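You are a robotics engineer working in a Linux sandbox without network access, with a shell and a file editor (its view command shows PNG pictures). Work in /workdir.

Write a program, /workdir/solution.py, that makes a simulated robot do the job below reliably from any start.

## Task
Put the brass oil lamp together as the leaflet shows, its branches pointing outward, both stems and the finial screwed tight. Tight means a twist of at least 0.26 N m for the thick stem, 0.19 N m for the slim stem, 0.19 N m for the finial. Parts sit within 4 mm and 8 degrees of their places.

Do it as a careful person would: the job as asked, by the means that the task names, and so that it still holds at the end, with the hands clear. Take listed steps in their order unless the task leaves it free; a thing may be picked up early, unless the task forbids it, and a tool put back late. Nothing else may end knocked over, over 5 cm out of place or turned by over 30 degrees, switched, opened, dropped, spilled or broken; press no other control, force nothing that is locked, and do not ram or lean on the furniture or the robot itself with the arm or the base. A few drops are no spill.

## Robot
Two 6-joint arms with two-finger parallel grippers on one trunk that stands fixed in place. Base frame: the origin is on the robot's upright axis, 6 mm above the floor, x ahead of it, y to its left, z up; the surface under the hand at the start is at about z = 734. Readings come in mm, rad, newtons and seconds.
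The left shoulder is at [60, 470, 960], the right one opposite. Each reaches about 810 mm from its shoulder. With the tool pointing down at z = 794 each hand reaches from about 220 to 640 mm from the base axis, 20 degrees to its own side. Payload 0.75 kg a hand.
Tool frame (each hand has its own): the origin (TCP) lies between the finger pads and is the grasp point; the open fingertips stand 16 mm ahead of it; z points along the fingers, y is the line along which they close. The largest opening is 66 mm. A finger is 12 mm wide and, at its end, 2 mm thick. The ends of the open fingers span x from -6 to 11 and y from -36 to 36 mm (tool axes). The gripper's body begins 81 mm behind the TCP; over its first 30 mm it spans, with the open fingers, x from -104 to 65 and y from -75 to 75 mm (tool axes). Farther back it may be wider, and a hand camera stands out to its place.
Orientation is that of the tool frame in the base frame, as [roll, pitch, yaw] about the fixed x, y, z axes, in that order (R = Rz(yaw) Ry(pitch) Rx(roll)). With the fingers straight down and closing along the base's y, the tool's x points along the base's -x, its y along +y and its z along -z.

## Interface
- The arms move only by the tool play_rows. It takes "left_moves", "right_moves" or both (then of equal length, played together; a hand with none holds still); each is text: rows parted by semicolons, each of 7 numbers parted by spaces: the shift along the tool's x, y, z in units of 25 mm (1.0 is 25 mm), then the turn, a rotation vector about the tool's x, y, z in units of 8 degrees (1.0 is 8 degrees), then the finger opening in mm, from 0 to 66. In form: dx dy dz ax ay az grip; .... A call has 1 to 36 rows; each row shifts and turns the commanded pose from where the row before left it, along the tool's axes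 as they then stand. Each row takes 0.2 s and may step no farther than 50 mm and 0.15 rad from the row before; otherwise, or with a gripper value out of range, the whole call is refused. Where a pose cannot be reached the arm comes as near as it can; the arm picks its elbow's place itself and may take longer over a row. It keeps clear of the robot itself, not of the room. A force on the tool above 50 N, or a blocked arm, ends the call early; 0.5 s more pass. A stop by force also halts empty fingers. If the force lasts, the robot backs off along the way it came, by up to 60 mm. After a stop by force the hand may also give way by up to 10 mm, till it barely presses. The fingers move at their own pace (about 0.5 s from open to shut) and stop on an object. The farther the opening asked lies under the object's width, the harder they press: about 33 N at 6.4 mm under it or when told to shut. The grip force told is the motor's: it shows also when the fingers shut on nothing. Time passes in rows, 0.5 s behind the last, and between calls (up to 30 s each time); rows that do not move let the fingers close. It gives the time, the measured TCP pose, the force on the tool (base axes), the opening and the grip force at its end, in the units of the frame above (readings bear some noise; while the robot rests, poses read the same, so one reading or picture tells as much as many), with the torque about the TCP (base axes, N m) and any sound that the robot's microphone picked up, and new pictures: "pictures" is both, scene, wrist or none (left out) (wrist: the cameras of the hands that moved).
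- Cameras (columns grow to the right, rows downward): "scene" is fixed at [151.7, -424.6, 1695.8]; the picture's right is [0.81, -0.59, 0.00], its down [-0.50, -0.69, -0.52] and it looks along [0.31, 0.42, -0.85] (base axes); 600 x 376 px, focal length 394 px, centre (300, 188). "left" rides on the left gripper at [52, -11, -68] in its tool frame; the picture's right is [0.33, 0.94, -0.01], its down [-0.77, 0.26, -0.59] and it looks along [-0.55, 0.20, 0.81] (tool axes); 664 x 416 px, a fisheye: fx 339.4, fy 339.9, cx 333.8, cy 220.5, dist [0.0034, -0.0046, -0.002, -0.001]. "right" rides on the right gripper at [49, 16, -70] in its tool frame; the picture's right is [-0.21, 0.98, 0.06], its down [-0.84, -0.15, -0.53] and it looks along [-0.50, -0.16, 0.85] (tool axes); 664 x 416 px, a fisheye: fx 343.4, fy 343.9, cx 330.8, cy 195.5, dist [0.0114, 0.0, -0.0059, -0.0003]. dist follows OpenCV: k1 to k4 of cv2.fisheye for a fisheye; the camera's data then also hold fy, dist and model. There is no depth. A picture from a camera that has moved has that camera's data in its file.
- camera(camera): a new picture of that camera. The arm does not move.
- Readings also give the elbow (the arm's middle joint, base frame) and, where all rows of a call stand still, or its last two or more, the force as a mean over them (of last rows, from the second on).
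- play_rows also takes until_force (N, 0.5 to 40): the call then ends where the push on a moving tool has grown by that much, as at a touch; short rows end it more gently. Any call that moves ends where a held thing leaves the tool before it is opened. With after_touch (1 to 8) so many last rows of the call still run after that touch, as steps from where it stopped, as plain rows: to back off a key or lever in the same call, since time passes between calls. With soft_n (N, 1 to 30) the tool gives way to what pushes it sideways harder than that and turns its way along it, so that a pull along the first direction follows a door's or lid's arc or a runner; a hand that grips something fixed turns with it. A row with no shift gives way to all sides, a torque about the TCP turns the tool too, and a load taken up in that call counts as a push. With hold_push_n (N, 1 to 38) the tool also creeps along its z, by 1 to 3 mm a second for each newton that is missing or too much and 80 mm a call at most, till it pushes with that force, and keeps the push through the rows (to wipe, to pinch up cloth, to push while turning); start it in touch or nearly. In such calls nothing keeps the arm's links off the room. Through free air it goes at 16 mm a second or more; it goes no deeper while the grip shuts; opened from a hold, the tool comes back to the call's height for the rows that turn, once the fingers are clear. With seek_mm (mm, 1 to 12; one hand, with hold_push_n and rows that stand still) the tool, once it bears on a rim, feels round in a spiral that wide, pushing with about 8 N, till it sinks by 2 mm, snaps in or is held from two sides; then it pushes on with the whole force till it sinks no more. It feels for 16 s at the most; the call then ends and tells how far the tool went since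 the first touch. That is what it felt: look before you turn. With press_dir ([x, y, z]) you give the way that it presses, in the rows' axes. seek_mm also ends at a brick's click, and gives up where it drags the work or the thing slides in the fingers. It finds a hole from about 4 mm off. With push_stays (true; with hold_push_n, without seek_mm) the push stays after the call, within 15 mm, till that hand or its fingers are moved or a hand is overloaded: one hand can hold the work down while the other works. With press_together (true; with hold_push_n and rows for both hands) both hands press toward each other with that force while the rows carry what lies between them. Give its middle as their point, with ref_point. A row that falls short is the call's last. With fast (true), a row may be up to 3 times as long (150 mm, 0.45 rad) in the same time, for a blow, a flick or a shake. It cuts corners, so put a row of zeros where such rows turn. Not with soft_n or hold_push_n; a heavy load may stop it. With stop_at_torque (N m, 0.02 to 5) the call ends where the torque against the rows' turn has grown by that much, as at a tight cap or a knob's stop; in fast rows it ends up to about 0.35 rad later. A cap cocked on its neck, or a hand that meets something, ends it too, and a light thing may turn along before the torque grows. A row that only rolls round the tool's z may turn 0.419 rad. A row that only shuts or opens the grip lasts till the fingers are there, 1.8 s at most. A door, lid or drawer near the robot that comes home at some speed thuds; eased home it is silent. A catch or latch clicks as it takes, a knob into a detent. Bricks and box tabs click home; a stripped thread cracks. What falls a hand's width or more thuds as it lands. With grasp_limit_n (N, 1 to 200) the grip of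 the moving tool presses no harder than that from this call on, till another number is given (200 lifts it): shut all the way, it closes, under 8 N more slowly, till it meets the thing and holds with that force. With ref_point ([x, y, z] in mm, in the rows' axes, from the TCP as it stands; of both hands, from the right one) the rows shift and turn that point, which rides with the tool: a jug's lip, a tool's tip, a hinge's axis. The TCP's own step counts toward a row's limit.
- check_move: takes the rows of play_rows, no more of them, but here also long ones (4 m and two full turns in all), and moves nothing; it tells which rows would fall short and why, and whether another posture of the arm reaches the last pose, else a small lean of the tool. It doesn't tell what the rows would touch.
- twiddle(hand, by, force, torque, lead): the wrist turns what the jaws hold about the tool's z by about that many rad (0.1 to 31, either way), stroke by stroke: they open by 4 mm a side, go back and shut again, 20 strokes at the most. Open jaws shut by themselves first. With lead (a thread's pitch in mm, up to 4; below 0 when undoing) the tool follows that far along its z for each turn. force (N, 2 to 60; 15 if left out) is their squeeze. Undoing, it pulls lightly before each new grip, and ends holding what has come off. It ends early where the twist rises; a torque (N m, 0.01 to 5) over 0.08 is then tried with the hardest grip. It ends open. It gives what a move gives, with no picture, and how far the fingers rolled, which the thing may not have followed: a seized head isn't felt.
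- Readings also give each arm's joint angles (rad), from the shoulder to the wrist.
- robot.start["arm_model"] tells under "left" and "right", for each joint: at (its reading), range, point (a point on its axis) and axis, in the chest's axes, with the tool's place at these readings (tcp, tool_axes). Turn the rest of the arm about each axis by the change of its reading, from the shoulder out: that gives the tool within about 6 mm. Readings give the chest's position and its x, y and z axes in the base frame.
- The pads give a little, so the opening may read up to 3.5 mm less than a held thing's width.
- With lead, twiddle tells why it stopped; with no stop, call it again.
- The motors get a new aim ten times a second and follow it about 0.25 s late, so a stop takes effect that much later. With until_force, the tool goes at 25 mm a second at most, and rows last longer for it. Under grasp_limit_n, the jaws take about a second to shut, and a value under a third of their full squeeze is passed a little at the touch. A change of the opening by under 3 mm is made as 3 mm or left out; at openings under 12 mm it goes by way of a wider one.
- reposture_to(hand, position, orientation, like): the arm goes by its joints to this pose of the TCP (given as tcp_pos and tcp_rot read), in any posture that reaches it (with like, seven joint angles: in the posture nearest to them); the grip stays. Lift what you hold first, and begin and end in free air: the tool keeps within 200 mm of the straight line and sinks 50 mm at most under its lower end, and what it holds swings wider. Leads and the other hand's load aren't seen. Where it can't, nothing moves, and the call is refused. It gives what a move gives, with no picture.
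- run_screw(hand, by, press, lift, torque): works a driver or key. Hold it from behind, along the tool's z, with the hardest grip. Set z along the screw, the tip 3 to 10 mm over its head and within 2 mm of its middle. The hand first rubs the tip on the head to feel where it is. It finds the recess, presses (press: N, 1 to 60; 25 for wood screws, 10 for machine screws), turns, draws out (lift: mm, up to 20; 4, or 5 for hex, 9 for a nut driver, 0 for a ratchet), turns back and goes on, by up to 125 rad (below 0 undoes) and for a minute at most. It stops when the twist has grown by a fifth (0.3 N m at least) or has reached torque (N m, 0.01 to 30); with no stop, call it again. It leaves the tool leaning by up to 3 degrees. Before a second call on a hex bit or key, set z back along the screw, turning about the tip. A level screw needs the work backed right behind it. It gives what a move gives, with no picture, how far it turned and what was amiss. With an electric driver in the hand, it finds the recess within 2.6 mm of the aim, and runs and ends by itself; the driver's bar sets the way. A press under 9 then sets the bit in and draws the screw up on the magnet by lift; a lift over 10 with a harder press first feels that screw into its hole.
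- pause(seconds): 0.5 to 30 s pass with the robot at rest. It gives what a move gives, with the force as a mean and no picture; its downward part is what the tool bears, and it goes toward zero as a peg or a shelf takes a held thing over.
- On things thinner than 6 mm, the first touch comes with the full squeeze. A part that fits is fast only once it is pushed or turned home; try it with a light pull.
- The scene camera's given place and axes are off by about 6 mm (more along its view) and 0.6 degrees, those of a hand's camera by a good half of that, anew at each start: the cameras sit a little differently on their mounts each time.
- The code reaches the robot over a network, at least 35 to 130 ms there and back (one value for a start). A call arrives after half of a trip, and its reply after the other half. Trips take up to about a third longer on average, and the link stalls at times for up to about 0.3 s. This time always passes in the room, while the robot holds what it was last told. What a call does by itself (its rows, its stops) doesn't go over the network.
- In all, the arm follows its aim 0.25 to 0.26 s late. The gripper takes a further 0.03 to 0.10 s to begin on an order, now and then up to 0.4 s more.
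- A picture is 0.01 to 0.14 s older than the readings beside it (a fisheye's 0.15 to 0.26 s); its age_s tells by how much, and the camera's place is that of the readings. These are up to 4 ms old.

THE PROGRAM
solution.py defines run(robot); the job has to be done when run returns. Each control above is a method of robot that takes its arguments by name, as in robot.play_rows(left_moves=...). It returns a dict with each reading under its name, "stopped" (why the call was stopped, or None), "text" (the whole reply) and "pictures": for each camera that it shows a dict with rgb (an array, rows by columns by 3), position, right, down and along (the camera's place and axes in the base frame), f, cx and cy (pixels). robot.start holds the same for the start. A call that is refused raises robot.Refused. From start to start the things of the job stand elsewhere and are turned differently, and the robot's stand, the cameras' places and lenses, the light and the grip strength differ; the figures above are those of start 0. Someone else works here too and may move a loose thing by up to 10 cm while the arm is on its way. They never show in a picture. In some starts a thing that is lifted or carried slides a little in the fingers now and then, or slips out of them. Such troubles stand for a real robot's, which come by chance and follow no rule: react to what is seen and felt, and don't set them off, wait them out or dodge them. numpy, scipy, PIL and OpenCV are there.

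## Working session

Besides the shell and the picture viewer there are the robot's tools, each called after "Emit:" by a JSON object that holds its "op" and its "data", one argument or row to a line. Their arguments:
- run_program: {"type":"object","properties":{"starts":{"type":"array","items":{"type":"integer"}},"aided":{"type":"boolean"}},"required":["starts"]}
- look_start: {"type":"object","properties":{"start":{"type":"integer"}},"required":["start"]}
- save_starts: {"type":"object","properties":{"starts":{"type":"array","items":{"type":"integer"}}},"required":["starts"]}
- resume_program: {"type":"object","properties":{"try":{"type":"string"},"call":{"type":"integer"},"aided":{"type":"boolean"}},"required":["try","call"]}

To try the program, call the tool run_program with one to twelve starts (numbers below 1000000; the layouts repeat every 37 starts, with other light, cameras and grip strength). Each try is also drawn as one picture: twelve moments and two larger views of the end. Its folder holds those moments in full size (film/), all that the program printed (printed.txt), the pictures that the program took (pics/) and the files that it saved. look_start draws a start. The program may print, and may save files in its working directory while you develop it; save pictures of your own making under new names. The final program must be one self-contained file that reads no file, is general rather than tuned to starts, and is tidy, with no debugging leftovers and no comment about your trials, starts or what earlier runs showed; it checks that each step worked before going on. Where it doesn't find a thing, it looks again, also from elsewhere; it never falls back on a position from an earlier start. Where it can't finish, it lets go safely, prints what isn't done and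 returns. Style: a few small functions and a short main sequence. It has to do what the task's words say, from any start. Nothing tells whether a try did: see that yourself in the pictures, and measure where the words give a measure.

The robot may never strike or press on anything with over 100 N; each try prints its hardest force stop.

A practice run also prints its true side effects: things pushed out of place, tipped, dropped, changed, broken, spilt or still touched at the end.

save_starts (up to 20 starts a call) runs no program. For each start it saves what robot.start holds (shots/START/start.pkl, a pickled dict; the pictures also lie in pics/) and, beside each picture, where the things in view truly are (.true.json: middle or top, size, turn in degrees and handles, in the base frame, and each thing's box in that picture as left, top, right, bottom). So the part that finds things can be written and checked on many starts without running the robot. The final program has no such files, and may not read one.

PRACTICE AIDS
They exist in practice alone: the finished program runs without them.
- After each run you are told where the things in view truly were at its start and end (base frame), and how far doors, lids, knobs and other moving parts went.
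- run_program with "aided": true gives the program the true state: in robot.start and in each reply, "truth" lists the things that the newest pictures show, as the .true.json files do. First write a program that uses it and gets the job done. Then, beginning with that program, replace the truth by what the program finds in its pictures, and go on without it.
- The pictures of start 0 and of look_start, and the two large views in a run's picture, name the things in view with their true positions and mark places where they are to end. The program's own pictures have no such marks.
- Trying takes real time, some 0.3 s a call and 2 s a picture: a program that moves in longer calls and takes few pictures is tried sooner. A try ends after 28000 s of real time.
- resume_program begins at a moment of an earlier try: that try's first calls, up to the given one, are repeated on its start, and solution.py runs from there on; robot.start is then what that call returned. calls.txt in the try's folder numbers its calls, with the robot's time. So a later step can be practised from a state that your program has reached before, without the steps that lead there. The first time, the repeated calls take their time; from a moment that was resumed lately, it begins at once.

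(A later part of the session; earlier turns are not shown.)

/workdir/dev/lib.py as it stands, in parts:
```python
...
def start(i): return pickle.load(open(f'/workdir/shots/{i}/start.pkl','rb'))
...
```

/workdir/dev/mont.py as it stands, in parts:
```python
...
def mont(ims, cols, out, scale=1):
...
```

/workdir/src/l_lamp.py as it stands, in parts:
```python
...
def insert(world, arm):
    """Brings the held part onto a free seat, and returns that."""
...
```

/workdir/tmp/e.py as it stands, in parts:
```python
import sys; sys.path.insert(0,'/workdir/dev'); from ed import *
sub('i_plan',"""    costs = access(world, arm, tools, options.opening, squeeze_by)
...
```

Emit:
{"op": "run_program", "data": {
  "starts": [58,64,66,71,73,74,75,76,77,78,79,80]
}}

```text
start 58: the program ran to its end; ended at 2861 s after 1733 calls; force stops 0; side effects: none; picture: runs/048_start58/film.png
truly, at the start (base frame, mm): lamp foot middle [538.0, -50.0, 766.0], turned -34.0 degrees; drip dish middle [631.0, 365.0, 757.0], turned 134.0 degrees; lamp hub middle [482.0, 264.0, 759.0], turned -170.0 degrees; spouted oil dish middle [663.0, 223.0, 757.0], turned 143.0 degrees; lamp branch middle [309.0, -470.0, 752.0], turned -33.0 degrees; oil cup middle [299.0, -401.0, 763.0], turned 95.0 degrees; lamp branch middle [419.0, -354.0, 754.0], turned -162.0 degrees; oil cup middle [551.0, -328.0, 763.0], turned -25.0 degrees; lamp branch middle [364.0, -359.0, 754.0], turned -147.0 degrees; oil cup middle [486.0, -313.0, 763.0], turned -33.0 degrees; lamp branch middle [518.0, -483.0, 752.0], turned 129.0 degrees; oil cup middle [331.0, -278.0, 763.0], turned -62.0 degrees; thick stem middle [536.0, 368.0, 765.0], turned -28.0 degrees; slim stem middle [415.0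, 375.0, 760.0], turned -77.0 degrees; finial middle [501.0, 197.0, 758.0], turned -128.0 degrees; branch board middle [440.0, -353.0, 756.0], turned -93.0 degrees
truly, at the end (base frame, mm): lamp foot middle [382.0, 54.0, 766.0], turned -70.0 degrees; drip dish middle [383.0, 54.0, 779.0], turned 106.0 degrees; lamp hub middle [383.0, 54.0, 855.0], turned -91.0 degrees; spouted oil dish middle [385.0, 55.0, 946.0], turned 83.0 degrees; lamp branch middle [382.0, -4.0, 865.0], turned -91.0 degrees; oil cup middle [385.0, 149.0, 890.0], turned -2.0 degrees; lamp branch middle [441.0, 53.0, 865.0], turned -1.0 degrees; oil cup middle [288.0, 56.0, 890.0], turned 128.0 degrees; lamp branch middle [325.0, 56.0, 865.0], turned 179.0 degrees; oil cup middle [381.0, -40.0, 890.0], turned -43.0 degrees; lamp branch middle [384.0, 112.0, 865.0], turned 89.0 degrees; oil cup middle [478.0, 52.0, 890.0], turned 66.0 degrees; thick stem middle [382.0, 54.0, 832.0], turned 118.0 degrees; slim stem middle [382.0, 54.0, 915.0], turned 141.0 degrees; finial middle [382.0, 54.0, 982.0], turned -120.0 degrees; branch board middle [440.0, -353.0, 756.0], turned -93.0 degrees
stopped in row 18 (left hand): the held thing left the tool; the commanded pose is now the measured one; trying again
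out of reach; trying again
stopped in row 13 (left hand): the held thing left the tool; the commanded pose is now the measured one; trying again
stopped in row 4 (left hand): the held thing left the tool; the commanded pose is now the measured one; trying again
stopped in row 4 (left hand): the held thing left the tool; the commanded pose is now the measured one; trying again
stopped in row 2 (left hand): the held thing left the tool; the commanded pose is now the measured one; trying again
The lamp is put together.

start 64: the program ran to its end; ended at 2952 s after 1756 calls; force stops 0; side effects: none; picture: runs/048_start64/film.png
truly, at the start (base frame, mm): lamp foot middle [476.0, -63.0, 778.0], turned -37.0 degrees; drip dish middle [437.0, 416.0, 768.0], turned 59.0 degrees; lamp hub middle [410.0, 273.0, 771.0], turned -138.0 degrees; spouted oil dish middle [513.0, 273.0, 768.0], turned -108.0 degrees; lamp branch middle [511.0, -340.0, 777.0], turned 65.0 degrees; oil cup middle [346.0, -275.0, 774.0], turned -78.0 degrees; lamp branch middle [282.0, -322.0, 765.0], turned 95.0 degrees; oil cup middle [494.0, -472.0, 762.0], turned -65.0 degrees; lamp branch middle [467.0, -385.0, 788.0], turned 91.0 degrees; oil cup middle [460.0, -250.0, 774.0], turned 53.0 degrees; lamp branch middle [530.0, -231.0, 765.0], turned -12.0 degrees; oil cup middle [403.0, -475.0, 762.0], turned -55.0 degrees; thick stem middle [311.0, 404.0, 777.0], turned 55.0 degrees; slim stem middle [291.0, 207.0, 772.0], turned -8.0 degrees; finial middle [349.0, 217.0, 770.0], turned 1.0 degrees; stem board middle [415.0, 298.0, 757.0], turned -88.0 degrees
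truly, at the end (base frame, mm): lamp foot middle [312.0, 50.0, 778.0], turned -76.0 degrees; drip dish middle [312.0, 50.0, 791.0], turned 101.0 degrees; lamp hub middle [312.0, 50.0, 871.0], turned -111.0 degrees; spouted oil dish middle [311.0, 52.0, 966.0], turned -133.0 degrees; lamp branch middle [291.0, -7.0, 882.0], turned -111.0 degrees; oil cup middle [404.0, 15.0, 908.0], turned -4.0 degrees; lamp branch middle [369.0, 29.0, 882.0], turned -21.0 degrees; oil cup middle [219.0, 85.0, 908.0], turned -30.0 degrees; lamp branch middle [333.0, 107.0, 882.0], turned 69.0 degrees; oil cup middle [277.0, -43.0, 908.0], turned -127.0 degrees; lamp branch middle [255.0, 72.0, 882.0], turned 159.0 degrees; oil cup middle [347.0, 143.0, 908.0], turned 97.0 degrees; thick stem middle [312.0, 50.0, 847.0], turned 31.0 degrees; slim stem middle [312.0, 50.0, 934.0], turned 9.0 degrees; finial middle [312.0, 50.0, 1004.0], turned -11.0 degrees; branch board middle [428.0, -319.0, 767.0], turned -89.0 degrees
the branch is not where it was; trying again
the branch is not where it was; trying again
the cup does not sit on its seat; trying again
the finial has shifted in the hand; trying again
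The lamp is put together.

start 66: the program ran to its end; ended at 2650 s after 1509 calls; force stops 0; side effects: none; picture: runs/048_start66/film.png
truly, at the start (base frame, mm): lamp foot middle [519.0, 40.0, 775.0], turned 119.0 degrees; drip dish middle [555.0, 417.0, 765.0], turned 88.0 degrees; lamp hub middle [440.0, 250.0, 768.0], turned -3.0 degrees; spouted oil dish middle [546.0, 233.0, 765.0], turned -15.0 degrees; lamp branch middle [254.0, -381.0, 773.0], turned -80.0 degrees; oil cup middle [420.0, -307.0, 771.0], turned -1.0 degrees; lamp branch middle [294.0, -285.0, 762.0], turned -172.0 degrees; oil cup middle [362.0, -243.0, 771.0], turned 13.0 degrees; lamp branch middle [450.0, -401.0, 766.0], turned -78.0 degrees; oil cup middle [526.0, -348.0, 771.0], turned -33.0 degrees; lamp branch middle [371.0, -354.0, 777.0], turned -105.0 degrees; oil cup middle [521.0, -452.0, 771.0], turned -10.0 degrees; thick stem middle [435.0, 331.0, 774.0], turned 111.0 degrees; slim stem middle [323.0, 326.0, 769.0], turned 179.0 degrees; finial middle [336.0, 98.0, 755.0], turned -6.0 degrees; stem board middle [464.0, 279.0, 755.0], turned -85.0 degrees
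truly, at the end (base frame, mm): lamp foot middle [317.0, 36.0, 775.0], turned 110.0 degrees; drip dish middle [316.0, 37.0, 787.0], turned 35.0 degrees; lamp hub middle [317.0, 37.0, 862.0], turned -17.0 degrees; spouted oil dish middle [319.0, 35.0, 953.0], turned 84.0 degrees; lamp branch middle [372.0, 20.0, 873.0], turned -17.0 degrees; oil cup middle [227.0, 65.0, 897.0], turned 173.0 degrees; lamp branch middle [262.0, 54.0, 873.0], turned 163.0 degrees; oil cup middle [345.0, 126.0, 897.0], turned 110.0 degrees; lamp branch middle [334.0, 91.0, 873.0], turned 73.0 degrees; oil cup middle [407.0, 9.0, 897.0], turned -92.0 degrees; lamp branch middle [300.0, -18.0, 873.0], turned -107.0 degrees; oil cup middle [289.0, -53.0, 897.0], turned 176.0 degrees; thick stem middle [317.0, 36.0, 840.0], turned 146.0 degrees; slim stem middle [317.0, 36.0, 922.0], turned 137.0 degrees; finial middle [317.0, 36.0, 989.0], turned 133.0 degrees; branch board middle [400.0, -312.0, 764.0], turned -101.0 degrees
the finial is not where it was; trying again
The lamp is put together.

start 71: the program ran to its end; ended at 2611 s after 1521 calls; force stops 0; side effects: none; picture: runs/048_start71/film.png
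truly, at the start (base frame, mm): lamp foot middle [450.0, -125.0, 776.0], turned -141.0 degrees; drip dish middle [627.0, 247.0, 766.0], turned -5.0 degrees; lamp hub middle [488.0, 333.0, 769.0], turned 17.0 degrees; spouted oil dish middle [562.0, 119.0, 766.0], turned 128.0 degrees; lamp branch middle [334.0, -432.0, 771.0], turned 51.0 degrees; oil cup middle [375.0, -335.0, 772.0], turned 112.0 degrees; lamp branch middle [556.0, -307.0, 762.0], turned -84.0 degrees; oil cup middle [467.0, -358.0, 772.0], turned -111.0 degrees; lamp branch middle [528.0, -450.0, 763.0], turned -83.0 degrees; oil cup middle [538.0, -563.0, 772.0], turned -93.0 degrees; lamp branch middle [614.0, -476.0, 763.0], turned 67.0 degrees; oil cup middle [332.0, -499.0, 772.0], turned -38.0 degrees; thick stem middle [369.0, 263.0, 775.0], turned -178.0 degrees; slim stem middle [428.0, 201.0, 770.0], turned 19.0 degrees; finial middle [332.0, 131.0, 768.0], turned 123.0 degrees; stem board middle [496.0, 215.0, 756.0], turned -104.0 degrees
truly, at the end (base frame, mm): lamp foot middle [352.0, -62.0, 776.0], turned -165.0 degrees; drip dish middle [352.0, -62.0, 788.0], turned -65.0 degrees; lamp hub middle [353.0, -63.0, 864.0], turned 5.0 degrees; spouted oil dish middle [352.0, -65.0, 955.0], turned -14.0 degrees; lamp branch middle [357.0, -121.0, 875.0], turned -85.0 degrees; oil cup middle [447.0, -56.0, 900.0], turned -141.0 degrees; oil cup middle [360.0, -157.0, 900.0], turned -78.0 degrees; lamp branch middle [348.0, -5.0, 875.0], turned 95.0 degrees; oil cup middle [258.0, -70.0, 900.0], turned 143.0 degrees; lamp branch middle [410.0, -58.0, 875.0], turned 5.0 degrees; oil cup middle [345.0, 31.0, 900.0], turned -98.0 degrees; thick stem middle [352.0, -62.0, 841.0],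 turned 80.0 degrees; finial middle [352.0, -62.0, 992.0], turned 27.0 degrees; branch board middle [491.0, -420.0, 765.0], turned -98.0 degrees; towel middle [687.0, 483.0, 767.0], its own corners [[653.0, 591.0, 747.0], [650.0, 458.0, 746.0], [755.0, 425.0, 746.0], [762.0, 577.0, 755.0]], 19% lying open; stem board middle [496.0, 215.0, 756.0], turned -104.0 degrees
the branch has shifted in the hand; trying again
The lamp is put together.

start 73: the program ran to its end; ended at 2503 s after 1441 calls; force stops 0; side effects: none; picture: runs/048_start73/film.png
truly, at the start (base frame, mm): lamp foot middle [507.0, -16.0, 779.0], turned 41.0 degrees; drip dish middle [668.0, 310.0, 770.0], turned 148.0 degrees; lamp hub middle [520.0, 218.0, 773.0], turned -81.0 degrees; spouted oil dish middle [625.0, 177.0, 770.0], turned -160.0 degrees; lamp branch middle [379.0, -312.0, 767.0], turned -147.0 degrees; oil cup middle [378.0, -504.0, 765.0], turned -150.0 degrees; lamp branch middle [412.0, -405.0, 767.0], turned 139.0 degrees; oil cup middle [425.0, -249.0, 776.0], turned 94.0 degrees; lamp branch middle [516.0, -466.0, 766.0], turned 127.0 degrees; oil cup middle [499.0, -266.0, 776.0], turned 74.0 degrees; lamp branch middle [599.0, -493.0, 755.0], turned -148.0 degrees; oil cup middle [537.0, -328.0, 776.0], turned -74.0 degrees; thick stem middle [409.0, 308.0, 779.0], turned -9.0 degrees; slim stem middle [589.0, 413.0, 770.0], turned 2.0 degrees; finial middle [495.0, 156.0, 772.0], turned 121.0 degrees; stem board middle [540.0, 266.0, 760.0], turned -90.0 degrees
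truly, at the end (base frame, mm): lamp foot middle [373.0, -77.0, 779.0], turned -9.0 degrees; drip dish middle [373.0, -78.0, 792.0], turned 54.0 degrees; lamp hub middle [374.0, -77.0, 866.0], turned -82.0 degrees; spouted oil dish middle [374.0, -76.0, 955.0], turned 165.0 degrees; lamp branch middle [366.0, -21.0, 876.0], turned 98.0 degrees; oil cup middle [465.0, -63.0, 900.0], turned 3.0 degrees; lamp branch middle [382.0, -133.0, 876.0], turned -82.0 degrees; oil cup middle [387.0, -168.0, 900.0], turned 162.0 degrees; lamp branch middle [318.0, -85.0, 876.0], turned -172.0 degrees; oil cup middle [282.0, -90.0, 900.0], turned -58.0 degrees; lamp branch middle [430.0, -69.0, 876.0], turned 8.0 degrees; oil cup middle [361.0, 15.0, 900.0], turned 51.0 degrees; thick stem middle [373.0, -77.0, 843.0], turned 167.0 degrees; slim stem middle [373.0, -77.0, 925.0], turned 21.0 degrees; finial middle [373.0, -77.0, 990.0], turned -46.0 degrees; branch board middle [447.0, -333.0, 769.0], turned -92.0 degrees
stopped in row 5 (left hand): the held thing left the tool; the commanded pose is now the measured one; trying again
the branch is not where it was; trying again
The lamp is put together.

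start 74: the program ran to its end; ended at 2648 s after 1575 calls; force stops 0; side effects: none; picture: runs/048_start74/film.png
truly, at the start (base frame, mm): lamp foot middle [482.0, 23.0, 766.0], turned -68.0 degrees; drip dish middle [561.0, 451.0, 757.0], turned 36.0 degrees; lamp hub middle [417.0, 498.0, 759.0], turned -95.0 degrees; spouted oil dish middle [569.0, 333.0, 757.0], turned -70.0 degrees; lamp branch middle [358.0, -287.0, 752.0], turned 5.0 degrees; oil cup middle [357.0, -231.0, 763.0], turned -176.0 degrees; lamp branch middle [484.0, -286.0, 753.0], turned -78.0 degrees; oil cup middle [448.0, -210.0, 763.0], turned 23.0 degrees; lamp branch middle [495.0, -403.0, 752.0], turned -175.0 degrees; oil cup middle [522.0, -144.0, 763.0], turned 25.0 degrees; lamp branch middle [583.0, -301.0, 753.0], turned 83.0 degrees; oil cup middle [587.0, -180.0, 763.0], turned -43.0 degrees; thick stem middle [298.0, 405.0, 765.0], turned 165.0 degrees; slim stem middle [439.0, 349.0, 760.0], turned 37.0 degrees; finial middle [397.0, 276.0, 758.0], turned -60.0 degrees; stem board middle [439.0, 381.0, 746.0], turned -92.0 degrees
truly, at the end (base frame, mm): lamp foot middle [364.0, 78.0, 766.0], turned -32.0 degrees; drip dish middle [364.0, 79.0, 780.0], turned 134.0 degrees; lamp hub middle [365.0, 78.0, 859.0], turned -98.0 degrees; spouted oil dish middle [365.0, 76.0, 953.0], turned 12.0 degrees; lamp branch middle [373.0, 138.0, 869.0], turned 82.0 degrees; oil cup middle [267.0, 90.0, 895.0], turned -33.0 degrees; lamp branch middle [305.0, 85.0, 869.0], turned 172.0 degrees; oil cup middle [352.0, -20.0, 895.0], turned 25.0 degrees; lamp branch middle [357.0, 18.0, 869.0], turned -98.0 degrees; oil cup middle [462.0, 66.0, 895.0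], turned 119.0 degrees; lamp branch middle [425.0, 70.0, 869.0], turned -8.0 degrees; oil cup middle [378.0, 175.0, 895.0], turned -106.0 degrees; thick stem middle [364.0, 78.0, 835.0], turned 123.0 degrees; slim stem middle [364.0, 78.0, 921.0], turned 4.0 degrees; finial middle [364.0, 78.0, 991.0], turned -172.0 degrees; stem board middle [439.0, 381.0, 746.0], turned -92.0 degrees
the foot is not where it was; trying again
The lamp is put together.

start 75: the program ran to its end; ended at 2454 s after 1440 calls; force stops 0; side effects: none; picture: runs/048_start75/film.png
truly, at the start (base frame, mm): lamp foot middle [564.0, -11.0, 777.0], turned 11.0 degrees; drip dish middle [515.0, 240.0, 767.0], turned 100.0 degrees; lamp hub middle [646.0, 365.0, 770.0], turned -82.0 degrees; spouted oil dish middle [347.0, 302.0, 767.0], turned -3.0 degrees; lamp branch middle [619.0, -368.0, 763.0], turned 162.0 degrees; oil cup middle [393.0, -267.0, 774.0], turned 2.0 degrees; lamp branch middle [444.0, -465.0, 776.0], turned 9.0 degrees; oil cup middle [517.0, -249.0, 774.0], turned -108.0 degrees; lamp branch middle [462.0, -411.0, 764.0], turned 164.0 degrees; oil cup middle [531.0, -361.0, 774.0], turned 128.0 degrees; lamp branch middle [381.0, -341.0, 764.0], turned -27.0 degrees; oil cup middle [628.0, -438.0, 774.0], turned 77.0 degrees; thick stem middle [445.0, 341.0, 776.0], turned 14.0 degrees; slim stem middle [386.0, 375.0, 771.0], turned 8.0 degrees; finial middle [334.0, 207.0, 769.0], turned -61.0 degrees; stem board middle [501.0, 277.0, 756.0], turned -97.0 degrees
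truly, at the end (base frame, mm): lamp foot middle [373.0, 51.0, 777.0], turned 1.0 degrees; drip dish middle [374.0, 50.0, 791.0], turned 73.0 degrees; lamp hub middle [373.0, 51.0, 871.0], turned 171.0 degrees; spouted oil dish middle [375.0, 50.0, 967.0], turned 72.0 degrees; lamp branch middle [434.0, 41.0, 882.0], turned -9.0 degrees; oil cup middle [274.0, 66.0, 908.0], turned 172.0 degrees; lamp branch middle [363.0, -10.0, 882.0], turned -99.0 degrees; oil cup middle [472.0, 35.0, 908.0], turned -3.0 degrees; lamp branch middle [383.0, 111.0, 882.0], turned 81.0 degrees; oil cup middle [357.0, -48.0, 908.0], turned 161.0 degrees; lamp branch middle [313.0, 60.0, 882.0], turned 171.0 degrees; oil cup middle [388.0, 149.0, 908.0], turned 57.0 degrees; thick stem middle [373.0, 51.0, 846.0], turned -162.0 degrees; slim stem middle [373.0, 51.0, 934.0], turned -145.0 degrees; finial middle [373.0, 51.0, 1005.0], turned 78.0 degrees; branch board middle [493.0, -339.0, 766.0], turned -99.0 degrees
the fingers missed the slim stem; trying again
The lamp is put together.

start 76: the program ran to its end; ended at 2607 s after 1444 calls; force stops 0; side effects: none; picture: runs/048_start76/film.png
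truly, at the start (base frame, mm): lamp foot middle [521.0, -46.0, 769.0], turned 152.0 degrees; drip dish middle [549.0, 447.0, 759.0], turned 134.0 degrees; lamp hub middle [438.0, 269.0, 762.0], turned 48.0 degrees; spouted oil dish middle [548.0, 231.0, 760.0], turned -27.0 degrees; lamp branch middle [314.0, -329.0, 757.0], turned 39.0 degrees; oil cup middle [333.0, -256.0, 766.0], turned -174.0 degrees; lamp branch middle [349.0, -440.0, 754.0], turned 97.0 degrees; oil cup middle [416.0, -277.0, 766.0], turned -10.0 degrees; lamp branch middle [427.0, -447.0, 755.0], turned -65.0 degrees; oil cup middle [492.0, -242.0, 766.0], turned -47.0 degrees; lamp branch middle [576.0, -431.0, 752.0], turned -142.0 degrees; oil cup middle [545.0, -354.0, 766.0], turned -121.0 degrees; thick stem middle [403.0, 424.0, 768.0], turned -67.0 degrees; slim stem middle [706.0, 210.0, 752.0], turned 152.0 degrees; finial middle [348.0, 255.0, 761.0], turned -172.0 degrees; stem board middle [511.0, 316.0, 750.0], turned -106.0 degrees
truly, at the end (base frame, mm): lamp foot middle [374.0, 74.0, 769.0], turned 121.0 degrees; drip dish middle [375.0, 74.0, 781.0], turned 179.0 degrees; lamp hub middle [374.0, 73.0, 854.0], turned 77.0 degrees; spouted oil dish middle [376.0, 73.0, 942.0], turned 84.0 degrees; lamp branch middle [428.0, 60.0, 864.0], turned -13.0 degrees; oil cup middle [395.0, 161.0, 888.0], turned -60.0 degrees; lamp branch middle [320.0, 86.0, 864.0], turned 167.0 degrees; oil cup middle [353.0, -16.0, 888.0], turned 92.0 degrees; lamp branch middle [361.0, 18.0, 864.0], turned -103.0 degrees; oil cup middle [285.0, 94.0, 888.0], turned -29.0 degrees; lamp branch middle [387.0, 127.0, 864.0], turned 77.0 degrees; oil cup middle [462.0, 53.0, 888.0], turned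 -9.0 degrees; thick stem middle [374.0, 74.0, 832.0], turned 119.0 degrees; slim stem middle [374.0, 74.0, 912.0], turned 111.0 degrees; finial middle [374.0, 74.0, 977.0], turned -132.0 degrees; branch board middle [446.0, -330.0, 759.0], turned -107.0 degrees
The lamp is put together.

start 77: the program ran to its end; ended at 2499 s after 1455 calls; force stops 0; side effects: none; picture: runs/048_start77/film.png
truly, at the start (base frame, mm): lamp foot middle [446.0, 85.0, 776.0], turned 133.0 degrees; drip dish middle [633.0, 390.0, 766.0], turned -57.0 degrees; lamp hub middle [549.0, 444.0, 768.0], turned -61.0 degrees; spouted oil dish middle [564.0, 248.0, 766.0], turned -1.0 degrees; lamp branch middle [306.0, -385.0, 774.0], turned -44.0 degrees; oil cup middle [327.0, -214.0, 772.0], turned -76.0 degrees; lamp branch middle [432.0, -394.0, 761.0], turned 72.0 degrees; oil cup middle [513.0, -272.0, 772.0], turned 174.0 degrees; lamp branch middle [566.0, -399.0, 762.0], turned -142.0 degrees; oil cup middle [476.0, -461.0, 761.0], turned -14.0 degrees; lamp branch middle [368.0, -358.0, 763.0], turned -87.0 degrees; oil cup middle [480.0, -183.0, 772.0], turned -42.0 degrees; thick stem middle [373.0, 416.0, 775.0], turned -13.0 degrees; slim stem middle [366.0, 326.0, 769.0], turned -54.0 degrees; finial middle [460.0, 248.0, 767.0], turned -29.0 degrees; branch board middle [443.0, -274.0, 765.0], turned -94.0 degrees
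truly, at the end (base frame, mm): lamp foot middle [364.0, 71.0, 776.0], turned 120.0 degrees; drip dish middle [365.0, 71.0, 789.0], turned -164.0 degrees; lamp hub middle [364.0, 71.0, 868.0], turned -95.0 degrees; spouted oil dish middle [365.0, 73.0, 963.0], turned 123.0 degrees; lamp branch middle [359.0, 11.0, 879.0], turned -95.0 degrees; oil cup middle [462.0, 63.0, 905.0], turned -134.0 degrees; lamp branch middle [304.0, 77.0, 879.0], turned 175.0 degrees; lamp branch middle [425.0, 66.0, 879.0], turned -5.0 degrees; oil cup middle [373.0, 169.0, 905.0], turned 83.0 degrees; lamp branch middle [370.0, 132.0, 879.0], turned 85.0 degrees; oil cup middle [265.0, 80.0, 905.0], turned -39.0 degrees; thick stem middle [364.0, 71.0, 844.0], turned 104.0 degrees; slim stem middle [364.0, 71.0, 931.0], turned 86.0 degrees; finial middle [364.0, 71.0, 1001.0], turned 52.0 degrees; stem board middle [510.0, 354.0, 755.0], turned -99.0 degrees; branch board middle [442.0, -274.0, 765.0], turned -94.0 degrees
The lamp is put together.

start 78: the program ran to its end; ended at 2644 s after 1554 calls; force stops 0; side effects: none; picture: runs/048_start78/film.png
truly, at the start (base frame, mm): lamp foot middle [464.0, 30.0, 769.0], turned 153.0 degrees; drip dish middle [593.0, -185.0, 759.0], turned 114.0 degrees; lamp hub middle [475.0, -345.0, 761.0], turned -112.0 degrees; spouted oil dish middle [610.0, -319.0, 759.0], turned -149.0 degrees; lamp branch middle [696.0, 291.0, 756.0], turned -51.0 degrees; oil cup middle [430.0, 394.0, 765.0], turned 115.0 degrees; lamp branch middle [436.0, 297.0, 754.0], turned -141.0 degrees; oil cup middle [554.0, 327.0, 765.0], turned 158.0 degrees; lamp branch middle [480.0, 240.0, 756.0], turned 92.0 degrees;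 oil cup middle [529.0, -441.0, 754.0], turned 41.0 degrees; lamp branch middle [637.0, 352.0, 756.0], turned -83.0 degrees; oil cup middle [699.0, 368.0, 765.0], turned -79.0 degrees; thick stem middle [396.0, -255.0, 768.0], turned -20.0 degrees; slim stem middle [504.0, 430.0, 763.0], turned -24.0 degrees; finial middle [392.0, -374.0, 777.0], turned 67.0 degrees; stem board middle [483.0, -287.0, 748.0], turned -85.0 degrees
truly, at the end (base frame, mm): lamp foot middle [404.0, -102.0, 769.0], turned 158.0 degrees; drip dish middle [404.0, -103.0, 782.0], turned -177.0 degrees; lamp hub middle [404.0, -102.0, 859.0], turned 175.0 degrees; spouted oil dish middle [401.0, -101.0, 952.0], turned -114.0 degrees; lamp branch middle [345.0, -97.0, 870.0], turned 175.0 degrees; oil cup middle [412.0, -6.0, 895.0], turned 15.0 degrees; lamp branch middle [464.0, -107.0, 870.0], turned -5.0 degrees; oil cup middle [308.0, -95.0, 895.0], turned 22.0 degrees; lamp branch middle [400.0, -161.0, 870.0], turned -95.0 degrees; oil cup middle [397.0, -198.0, 895.0], turned 62.0 degrees; lamp branch middle [409.0, -43.0, 870.0], turned 85.0 degrees; oil cup middle [501.0, -110.0, 895.0], turned -133.0 degrees; thick stem middle [404.0, -102.0, 836.0], turned -52.0 degrees; slim stem middle [404.0, -102.0, 921.0], turned 111.0 degrees; finial middle [404.0, -102.0, 989.0], turned 121.0 degrees; stem board middle [486.0, -299.0, 748.0], turned -83.0 degrees
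the foot is not where it was; trying again
the thick stem is not where it was; trying again
stopped in row 3 (right hand): the held thing left the tool; the commanded pose is now the measured one; trying again
stopped in row 4 (left hand): the held thing left the tool; the commanded pose is now the measured one; trying again
The lamp is put together.

start 79: the program ran to its end; ended at 2273 s after 1376 calls; force stops 0; side effects: none; picture: runs/048_start79/film.png
truly, at the start (base frame, mm): lamp foot middle [514.0, -37.0, 770.0], turned 32.0 degrees; drip dish middle [407.0, -420.0, 760.0], turned 43.0 degrees; lamp hub middle [630.0, -386.0, 763.0], turned -93.0 degrees; spouted oil dish middle [421.0, -269.0, 760.0], turned 168.0 degrees; lamp branch middle [667.0, -395.0, 765.0], turned -137.0 degrees; oil cup middle [566.0, 355.0, 767.0], turned 167.0 degrees; lamp branch middle [450.0, 375.0, 769.0], turned -135.0 degrees; oil cup middle [475.0, 312.0, 767.0], turned 21.0 degrees; lamp branch middle [412.0, 444.0, 755.0], turned 94.0 degrees; oil cup middle [371.0, 240.0, 767.0], turned 86.0 degrees; lamp branch middle [601.0, -411.0, 769.0], turned 110.0 degrees; oil cup middle [290.0, 329.0, 767.0], turned -99.0 degrees; thick stem middle [333.0, 275.0, 769.0], turned 87.0 degrees; slim stem middle [522.0, -351.0, 764.0], turned -81.0 degrees; finial middle [345.0, 150.0, 750.0], turned 103.0 degrees; branch board middle [433.0, 332.0, 759.0], turned 101.0 degrees
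truly, at the end (base frame, mm): lamp foot middle [381.0, -70.0, 770.0], turned -4.0 degrees; drip dish middle [382.0, -70.0, 784.0], turned -175.0 degrees; lamp hub middle [381.0, -70.0, 863.0], turned -86.0 degrees; spouted oil dish middle [384.0, -70.0, 959.0], turned 101.0 degrees; lamp branch middle [321.0, -74.0, 874.0], turned -176.0 degrees; oil cup middle [480.0, -64.0, 900.0], turned 66.0 degrees; lamp branch middle [378.0, -9.0, 874.0], turned 94.0 degrees; oil cup middle [375.0, 29.0, 900.0], turned 136.0 degrees; lamp branch middle [442.0, -66.0, 874.0], turned 4.0 degrees; oil cup middle [283.0, -76.0, 900.0], turned 110.0 degrees; lamp branch middle [386.0, -130.0, 874.0], turned -86.0 degrees; oil cup middle [388.0, -168.0, 900.0], turned 54.0 degrees; thick stem middle [381.0, -70.0, 839.0], turned 29.0 degrees; slim stem middle [381.0, -70.0, 927.0], turned -145.0 degrees; finial middle [381.0, -70.0, 997.0], turned -61.0 degrees; branch board middle [432.0, 333.0, 759.0], turned 102.0 degrees
The lamp is put together.

start 80: the program ran to its end; ended at 2758 s after 1556 calls; force stops 0; side effects: none; picture: runs/048_start80/film.png
truly, at the start (base frame, mm): lamp foot middle [522.0, -104.0, 773.0], turned 140.0 degrees; drip dish middle [711.0, 338.0, 758.0], turned -92.0 degrees; lamp hub middle [717.0, 221.0, 754.0], turned 166.0 degrees; spouted oil dish middle [588.0, 211.0, 763.0], turned -112.0 degrees; lamp branch middle [463.0, -432.0, 780.0], turned 171.0 degrees; oil cup middle [384.0, -316.0, 769.0], turned 125.0 degrees; lamp branch middle [417.0, -478.0, 759.0], turned -5.0 degrees; oil cup middle [587.0, -411.0, 769.0], turned 2.0 degrees; lamp branch middle [647.0, -505.0, 764.0], turned -99.0 degrees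; oil cup middle [504.0, -285.0, 769.0], turned 72.0 degrees; lamp branch middle [687.0, -419.0, 755.0], turned 139.0 degrees; oil cup middle [535.0, -377.0, 769.0], turned 154.0 degrees; thick stem middle [494.0, 383.0, 772.0], turned 119.0 degrees; slim stem middle [443.0, 265.0, 767.0], turned 85.0 degrees; finial middle [484.0, 200.0, 765.0], turned -170.0 degrees; branch board middle [524.0, -345.0, 762.0], turned -95.0 degrees
truly, at the end (base frame, mm): lamp foot middle [429.0, 115.0, 773.0], turned 98.0 degrees; drip dish middle [429.0, 114.0, 785.0], turned 134.0 degrees; lamp hub middle [428.0, 116.0, 861.0], turned 84.0 degrees; spouted oil dish middle [427.0, 116.0, 951.0], turned -137.0 degrees; lamp branch middle [486.0, 110.0, 871.0], turned -6.0 degrees; oil cup middle [522.0, 106.0, 896.0], turned -109.0 degrees; lamp branch middle [422.0, 58.0, 871.0], turned -96.0 degrees; oil cup middle [438.0, 209.0, 896.0], turned 177.0 degrees; lamp branch middle [371.0, 122.0, 871.0], turned 174.0 degrees; oil cup middle [419.0, 22.0, 896.0], turned -7.0 degrees; lamp branch middle [434.0, 173.0, 871.0], turned 84.0 degrees; oil cup middle [335.0, 125.0, 896.0], turned -71.0 degrees; thick stem middle [429.0, 115.0, 838.0], turned 19.0 degrees; slim stem middle [429.0, 115.0, 921.0], turned 47.0 degrees; finial middle [429.0, 115.0, 988.0], turned -83.0 degrees; branch board middle [524.0, -345.0, 762.0], turned -95.0 degrees
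the foot is not where it was; trying again
out of reach; trying again
The lamp is put together.
```

```bash
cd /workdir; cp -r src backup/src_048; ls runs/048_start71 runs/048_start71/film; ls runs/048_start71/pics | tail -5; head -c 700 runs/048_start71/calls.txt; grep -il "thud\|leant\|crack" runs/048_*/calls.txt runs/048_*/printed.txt
```

```text
runs/048_start71:
calls.txt
film
film.png
pics
printed.txt
solution.py

runs/048_start71/film:
00_0s.png
01_49s.png
02_102s.png
03_244s.png
04_393s.png
05_613s.png
06_850s.png
07_1048s.png
08_1293s.png
09_1773s.png
10_2180s.png
11_2611s.png
978_right.png
981_right.json
981_right.png
984_right.json
984_right.png
1 3.8 s play_rows
2 6.2 s play_rows
3 8.2 s play_rows
4 9.3 s pause
5 9.4 s camera
6 11.4 s play_rows
7 12.5 s pause
8 12.6 s camera
9 15.8 s play_rows
10 16.9 s pause
11 16.9 s camera
12 21.1 s play_rows
13 22.2 s pause
14 22.3 s camera
15 26.5 s play_rows
16 27.6 s pause
17 27.7 s camera
18 31.3 s play_rows
19 32.5 s pause
20 32.6 s camera
21 38.0 s play_rows
22 39.0 s pause
23 39.1 s camera
24 41.9 s play_rows
25 43.0 s pause
26 43.1 s camera
27 45.5 s play_rows
28 46.6 s pause
29 46.7 s camera
30 49.1 s play_rows
31 50.2 s pause
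32 50.3 s camera
33 53.1 s play_rows
34 54.2 s pause
35 54.3 s camera
36 56.9 s play_rows
37 58.0 s pause
38 58.0 s camera
39 61.5 s play_rows
40 62.5 s pause
41
```

View /workdir/runs/048_start71/film.png

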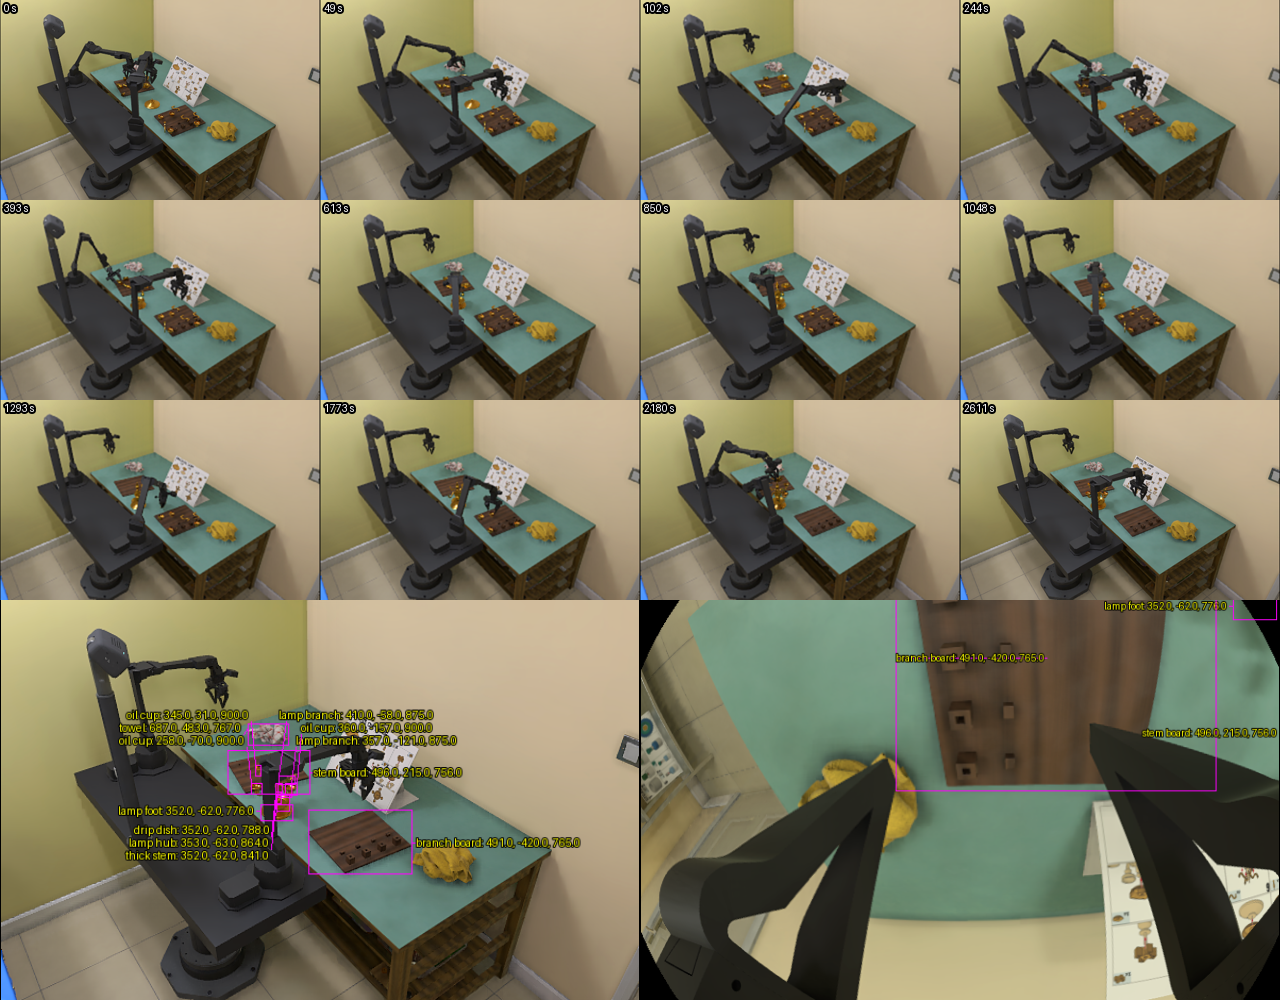

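View /workdir/runs/048_start77/film.png

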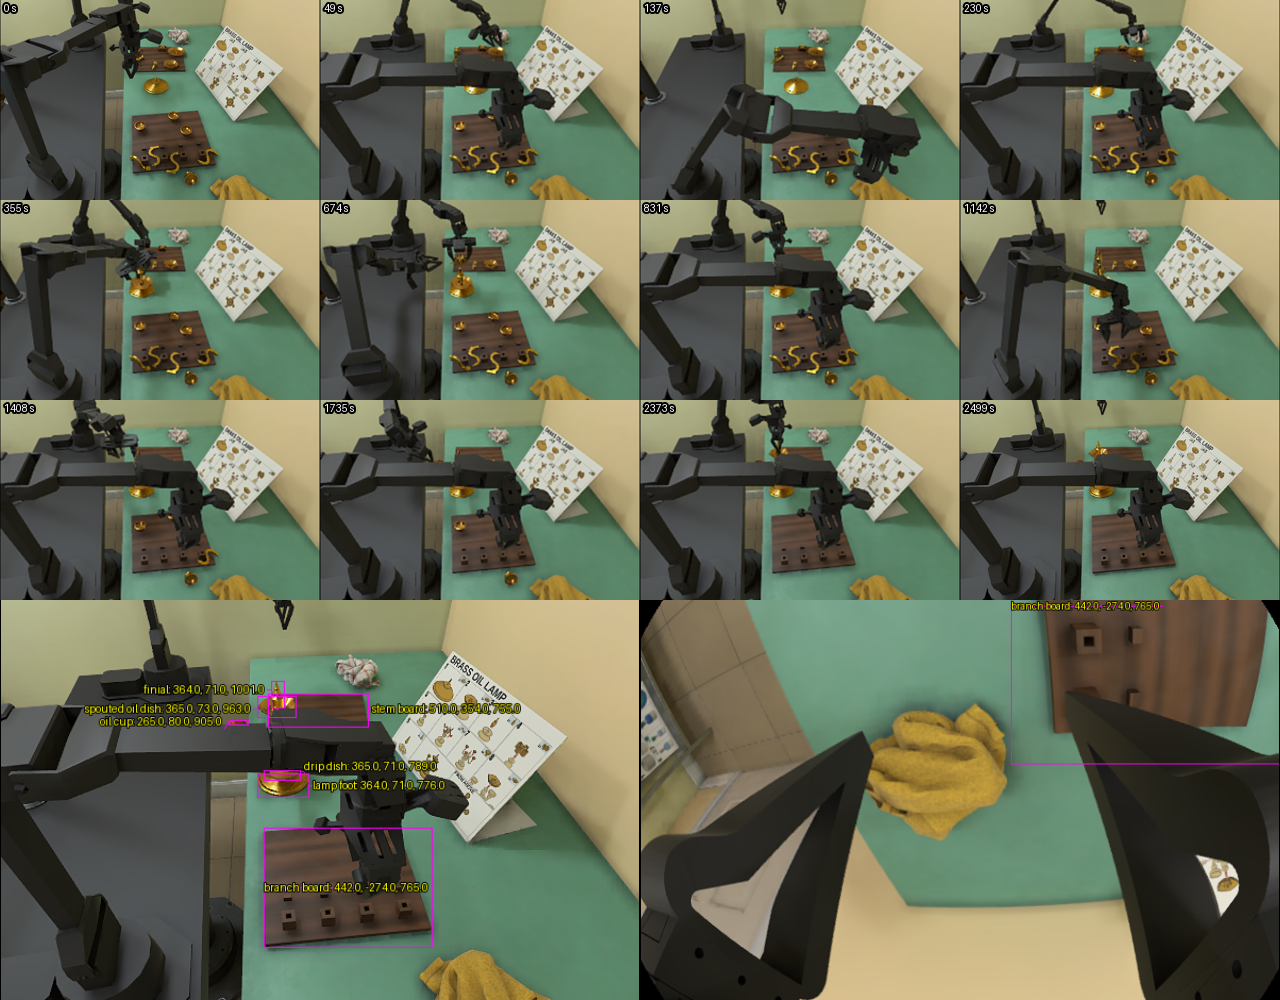

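```bash
cd /workdir && cat > dev/last.py <<'E'
"""last.py run n start.. : last n wrist pictures of each try"""
import sys,glob,cv2,numpy as np
sys.path.insert(0,'/workdir/dev'); from mont import mont
run,n,*starts=sys.argv[1:]; ims=[]
for s in starts:
    fs=sorted((f for f in glob.glob(f'/workdir/runs/{run}_start{s}/pics/*.png') if 'scene' not in f),key=lambda f:int(f.split('/')[-1].split('_')[0]))
    for f in fs[-int(n):]:
        im=cv2.resize(cv2.imread(f),(498,312),interpolation=cv2.INTER_AREA); cv2.putText(im,s+' '+f.split('/')[-1][:-4],(4,16),0,.55,(255,255,255),1); ims.append(im)
mont(ims,4,'/workdir/tmp/last.png')
E
python3 dev/last.py 048 8 71 77
```

```text
(no output)
```

View /workdir/tmp/last.png

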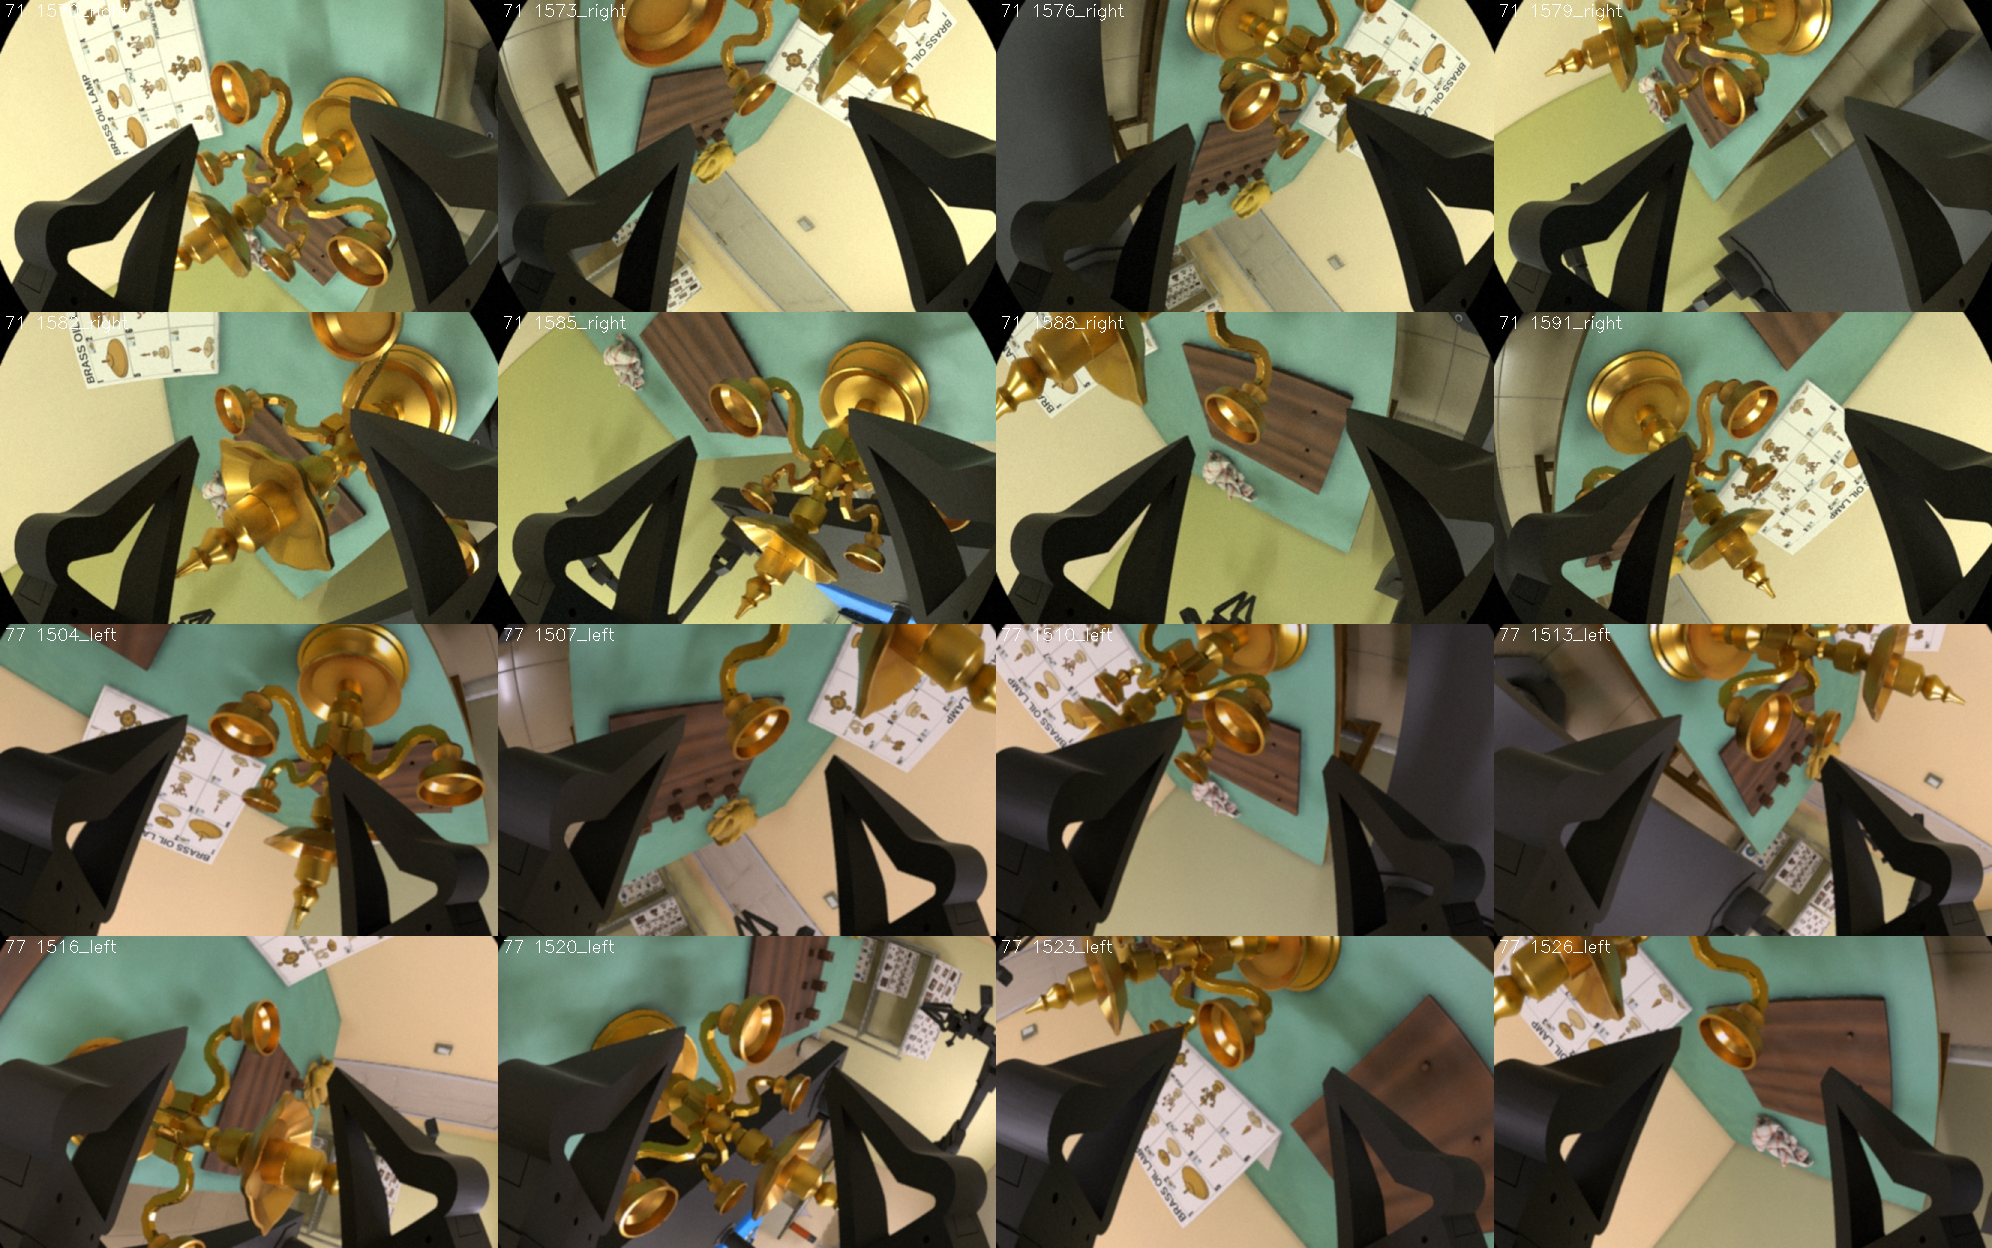

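```bash
cd /workdir && cmp solution.py backup/final_048.py && cmp solution.py runs/048_start80/solution.py && echo same
```

```text
same
```

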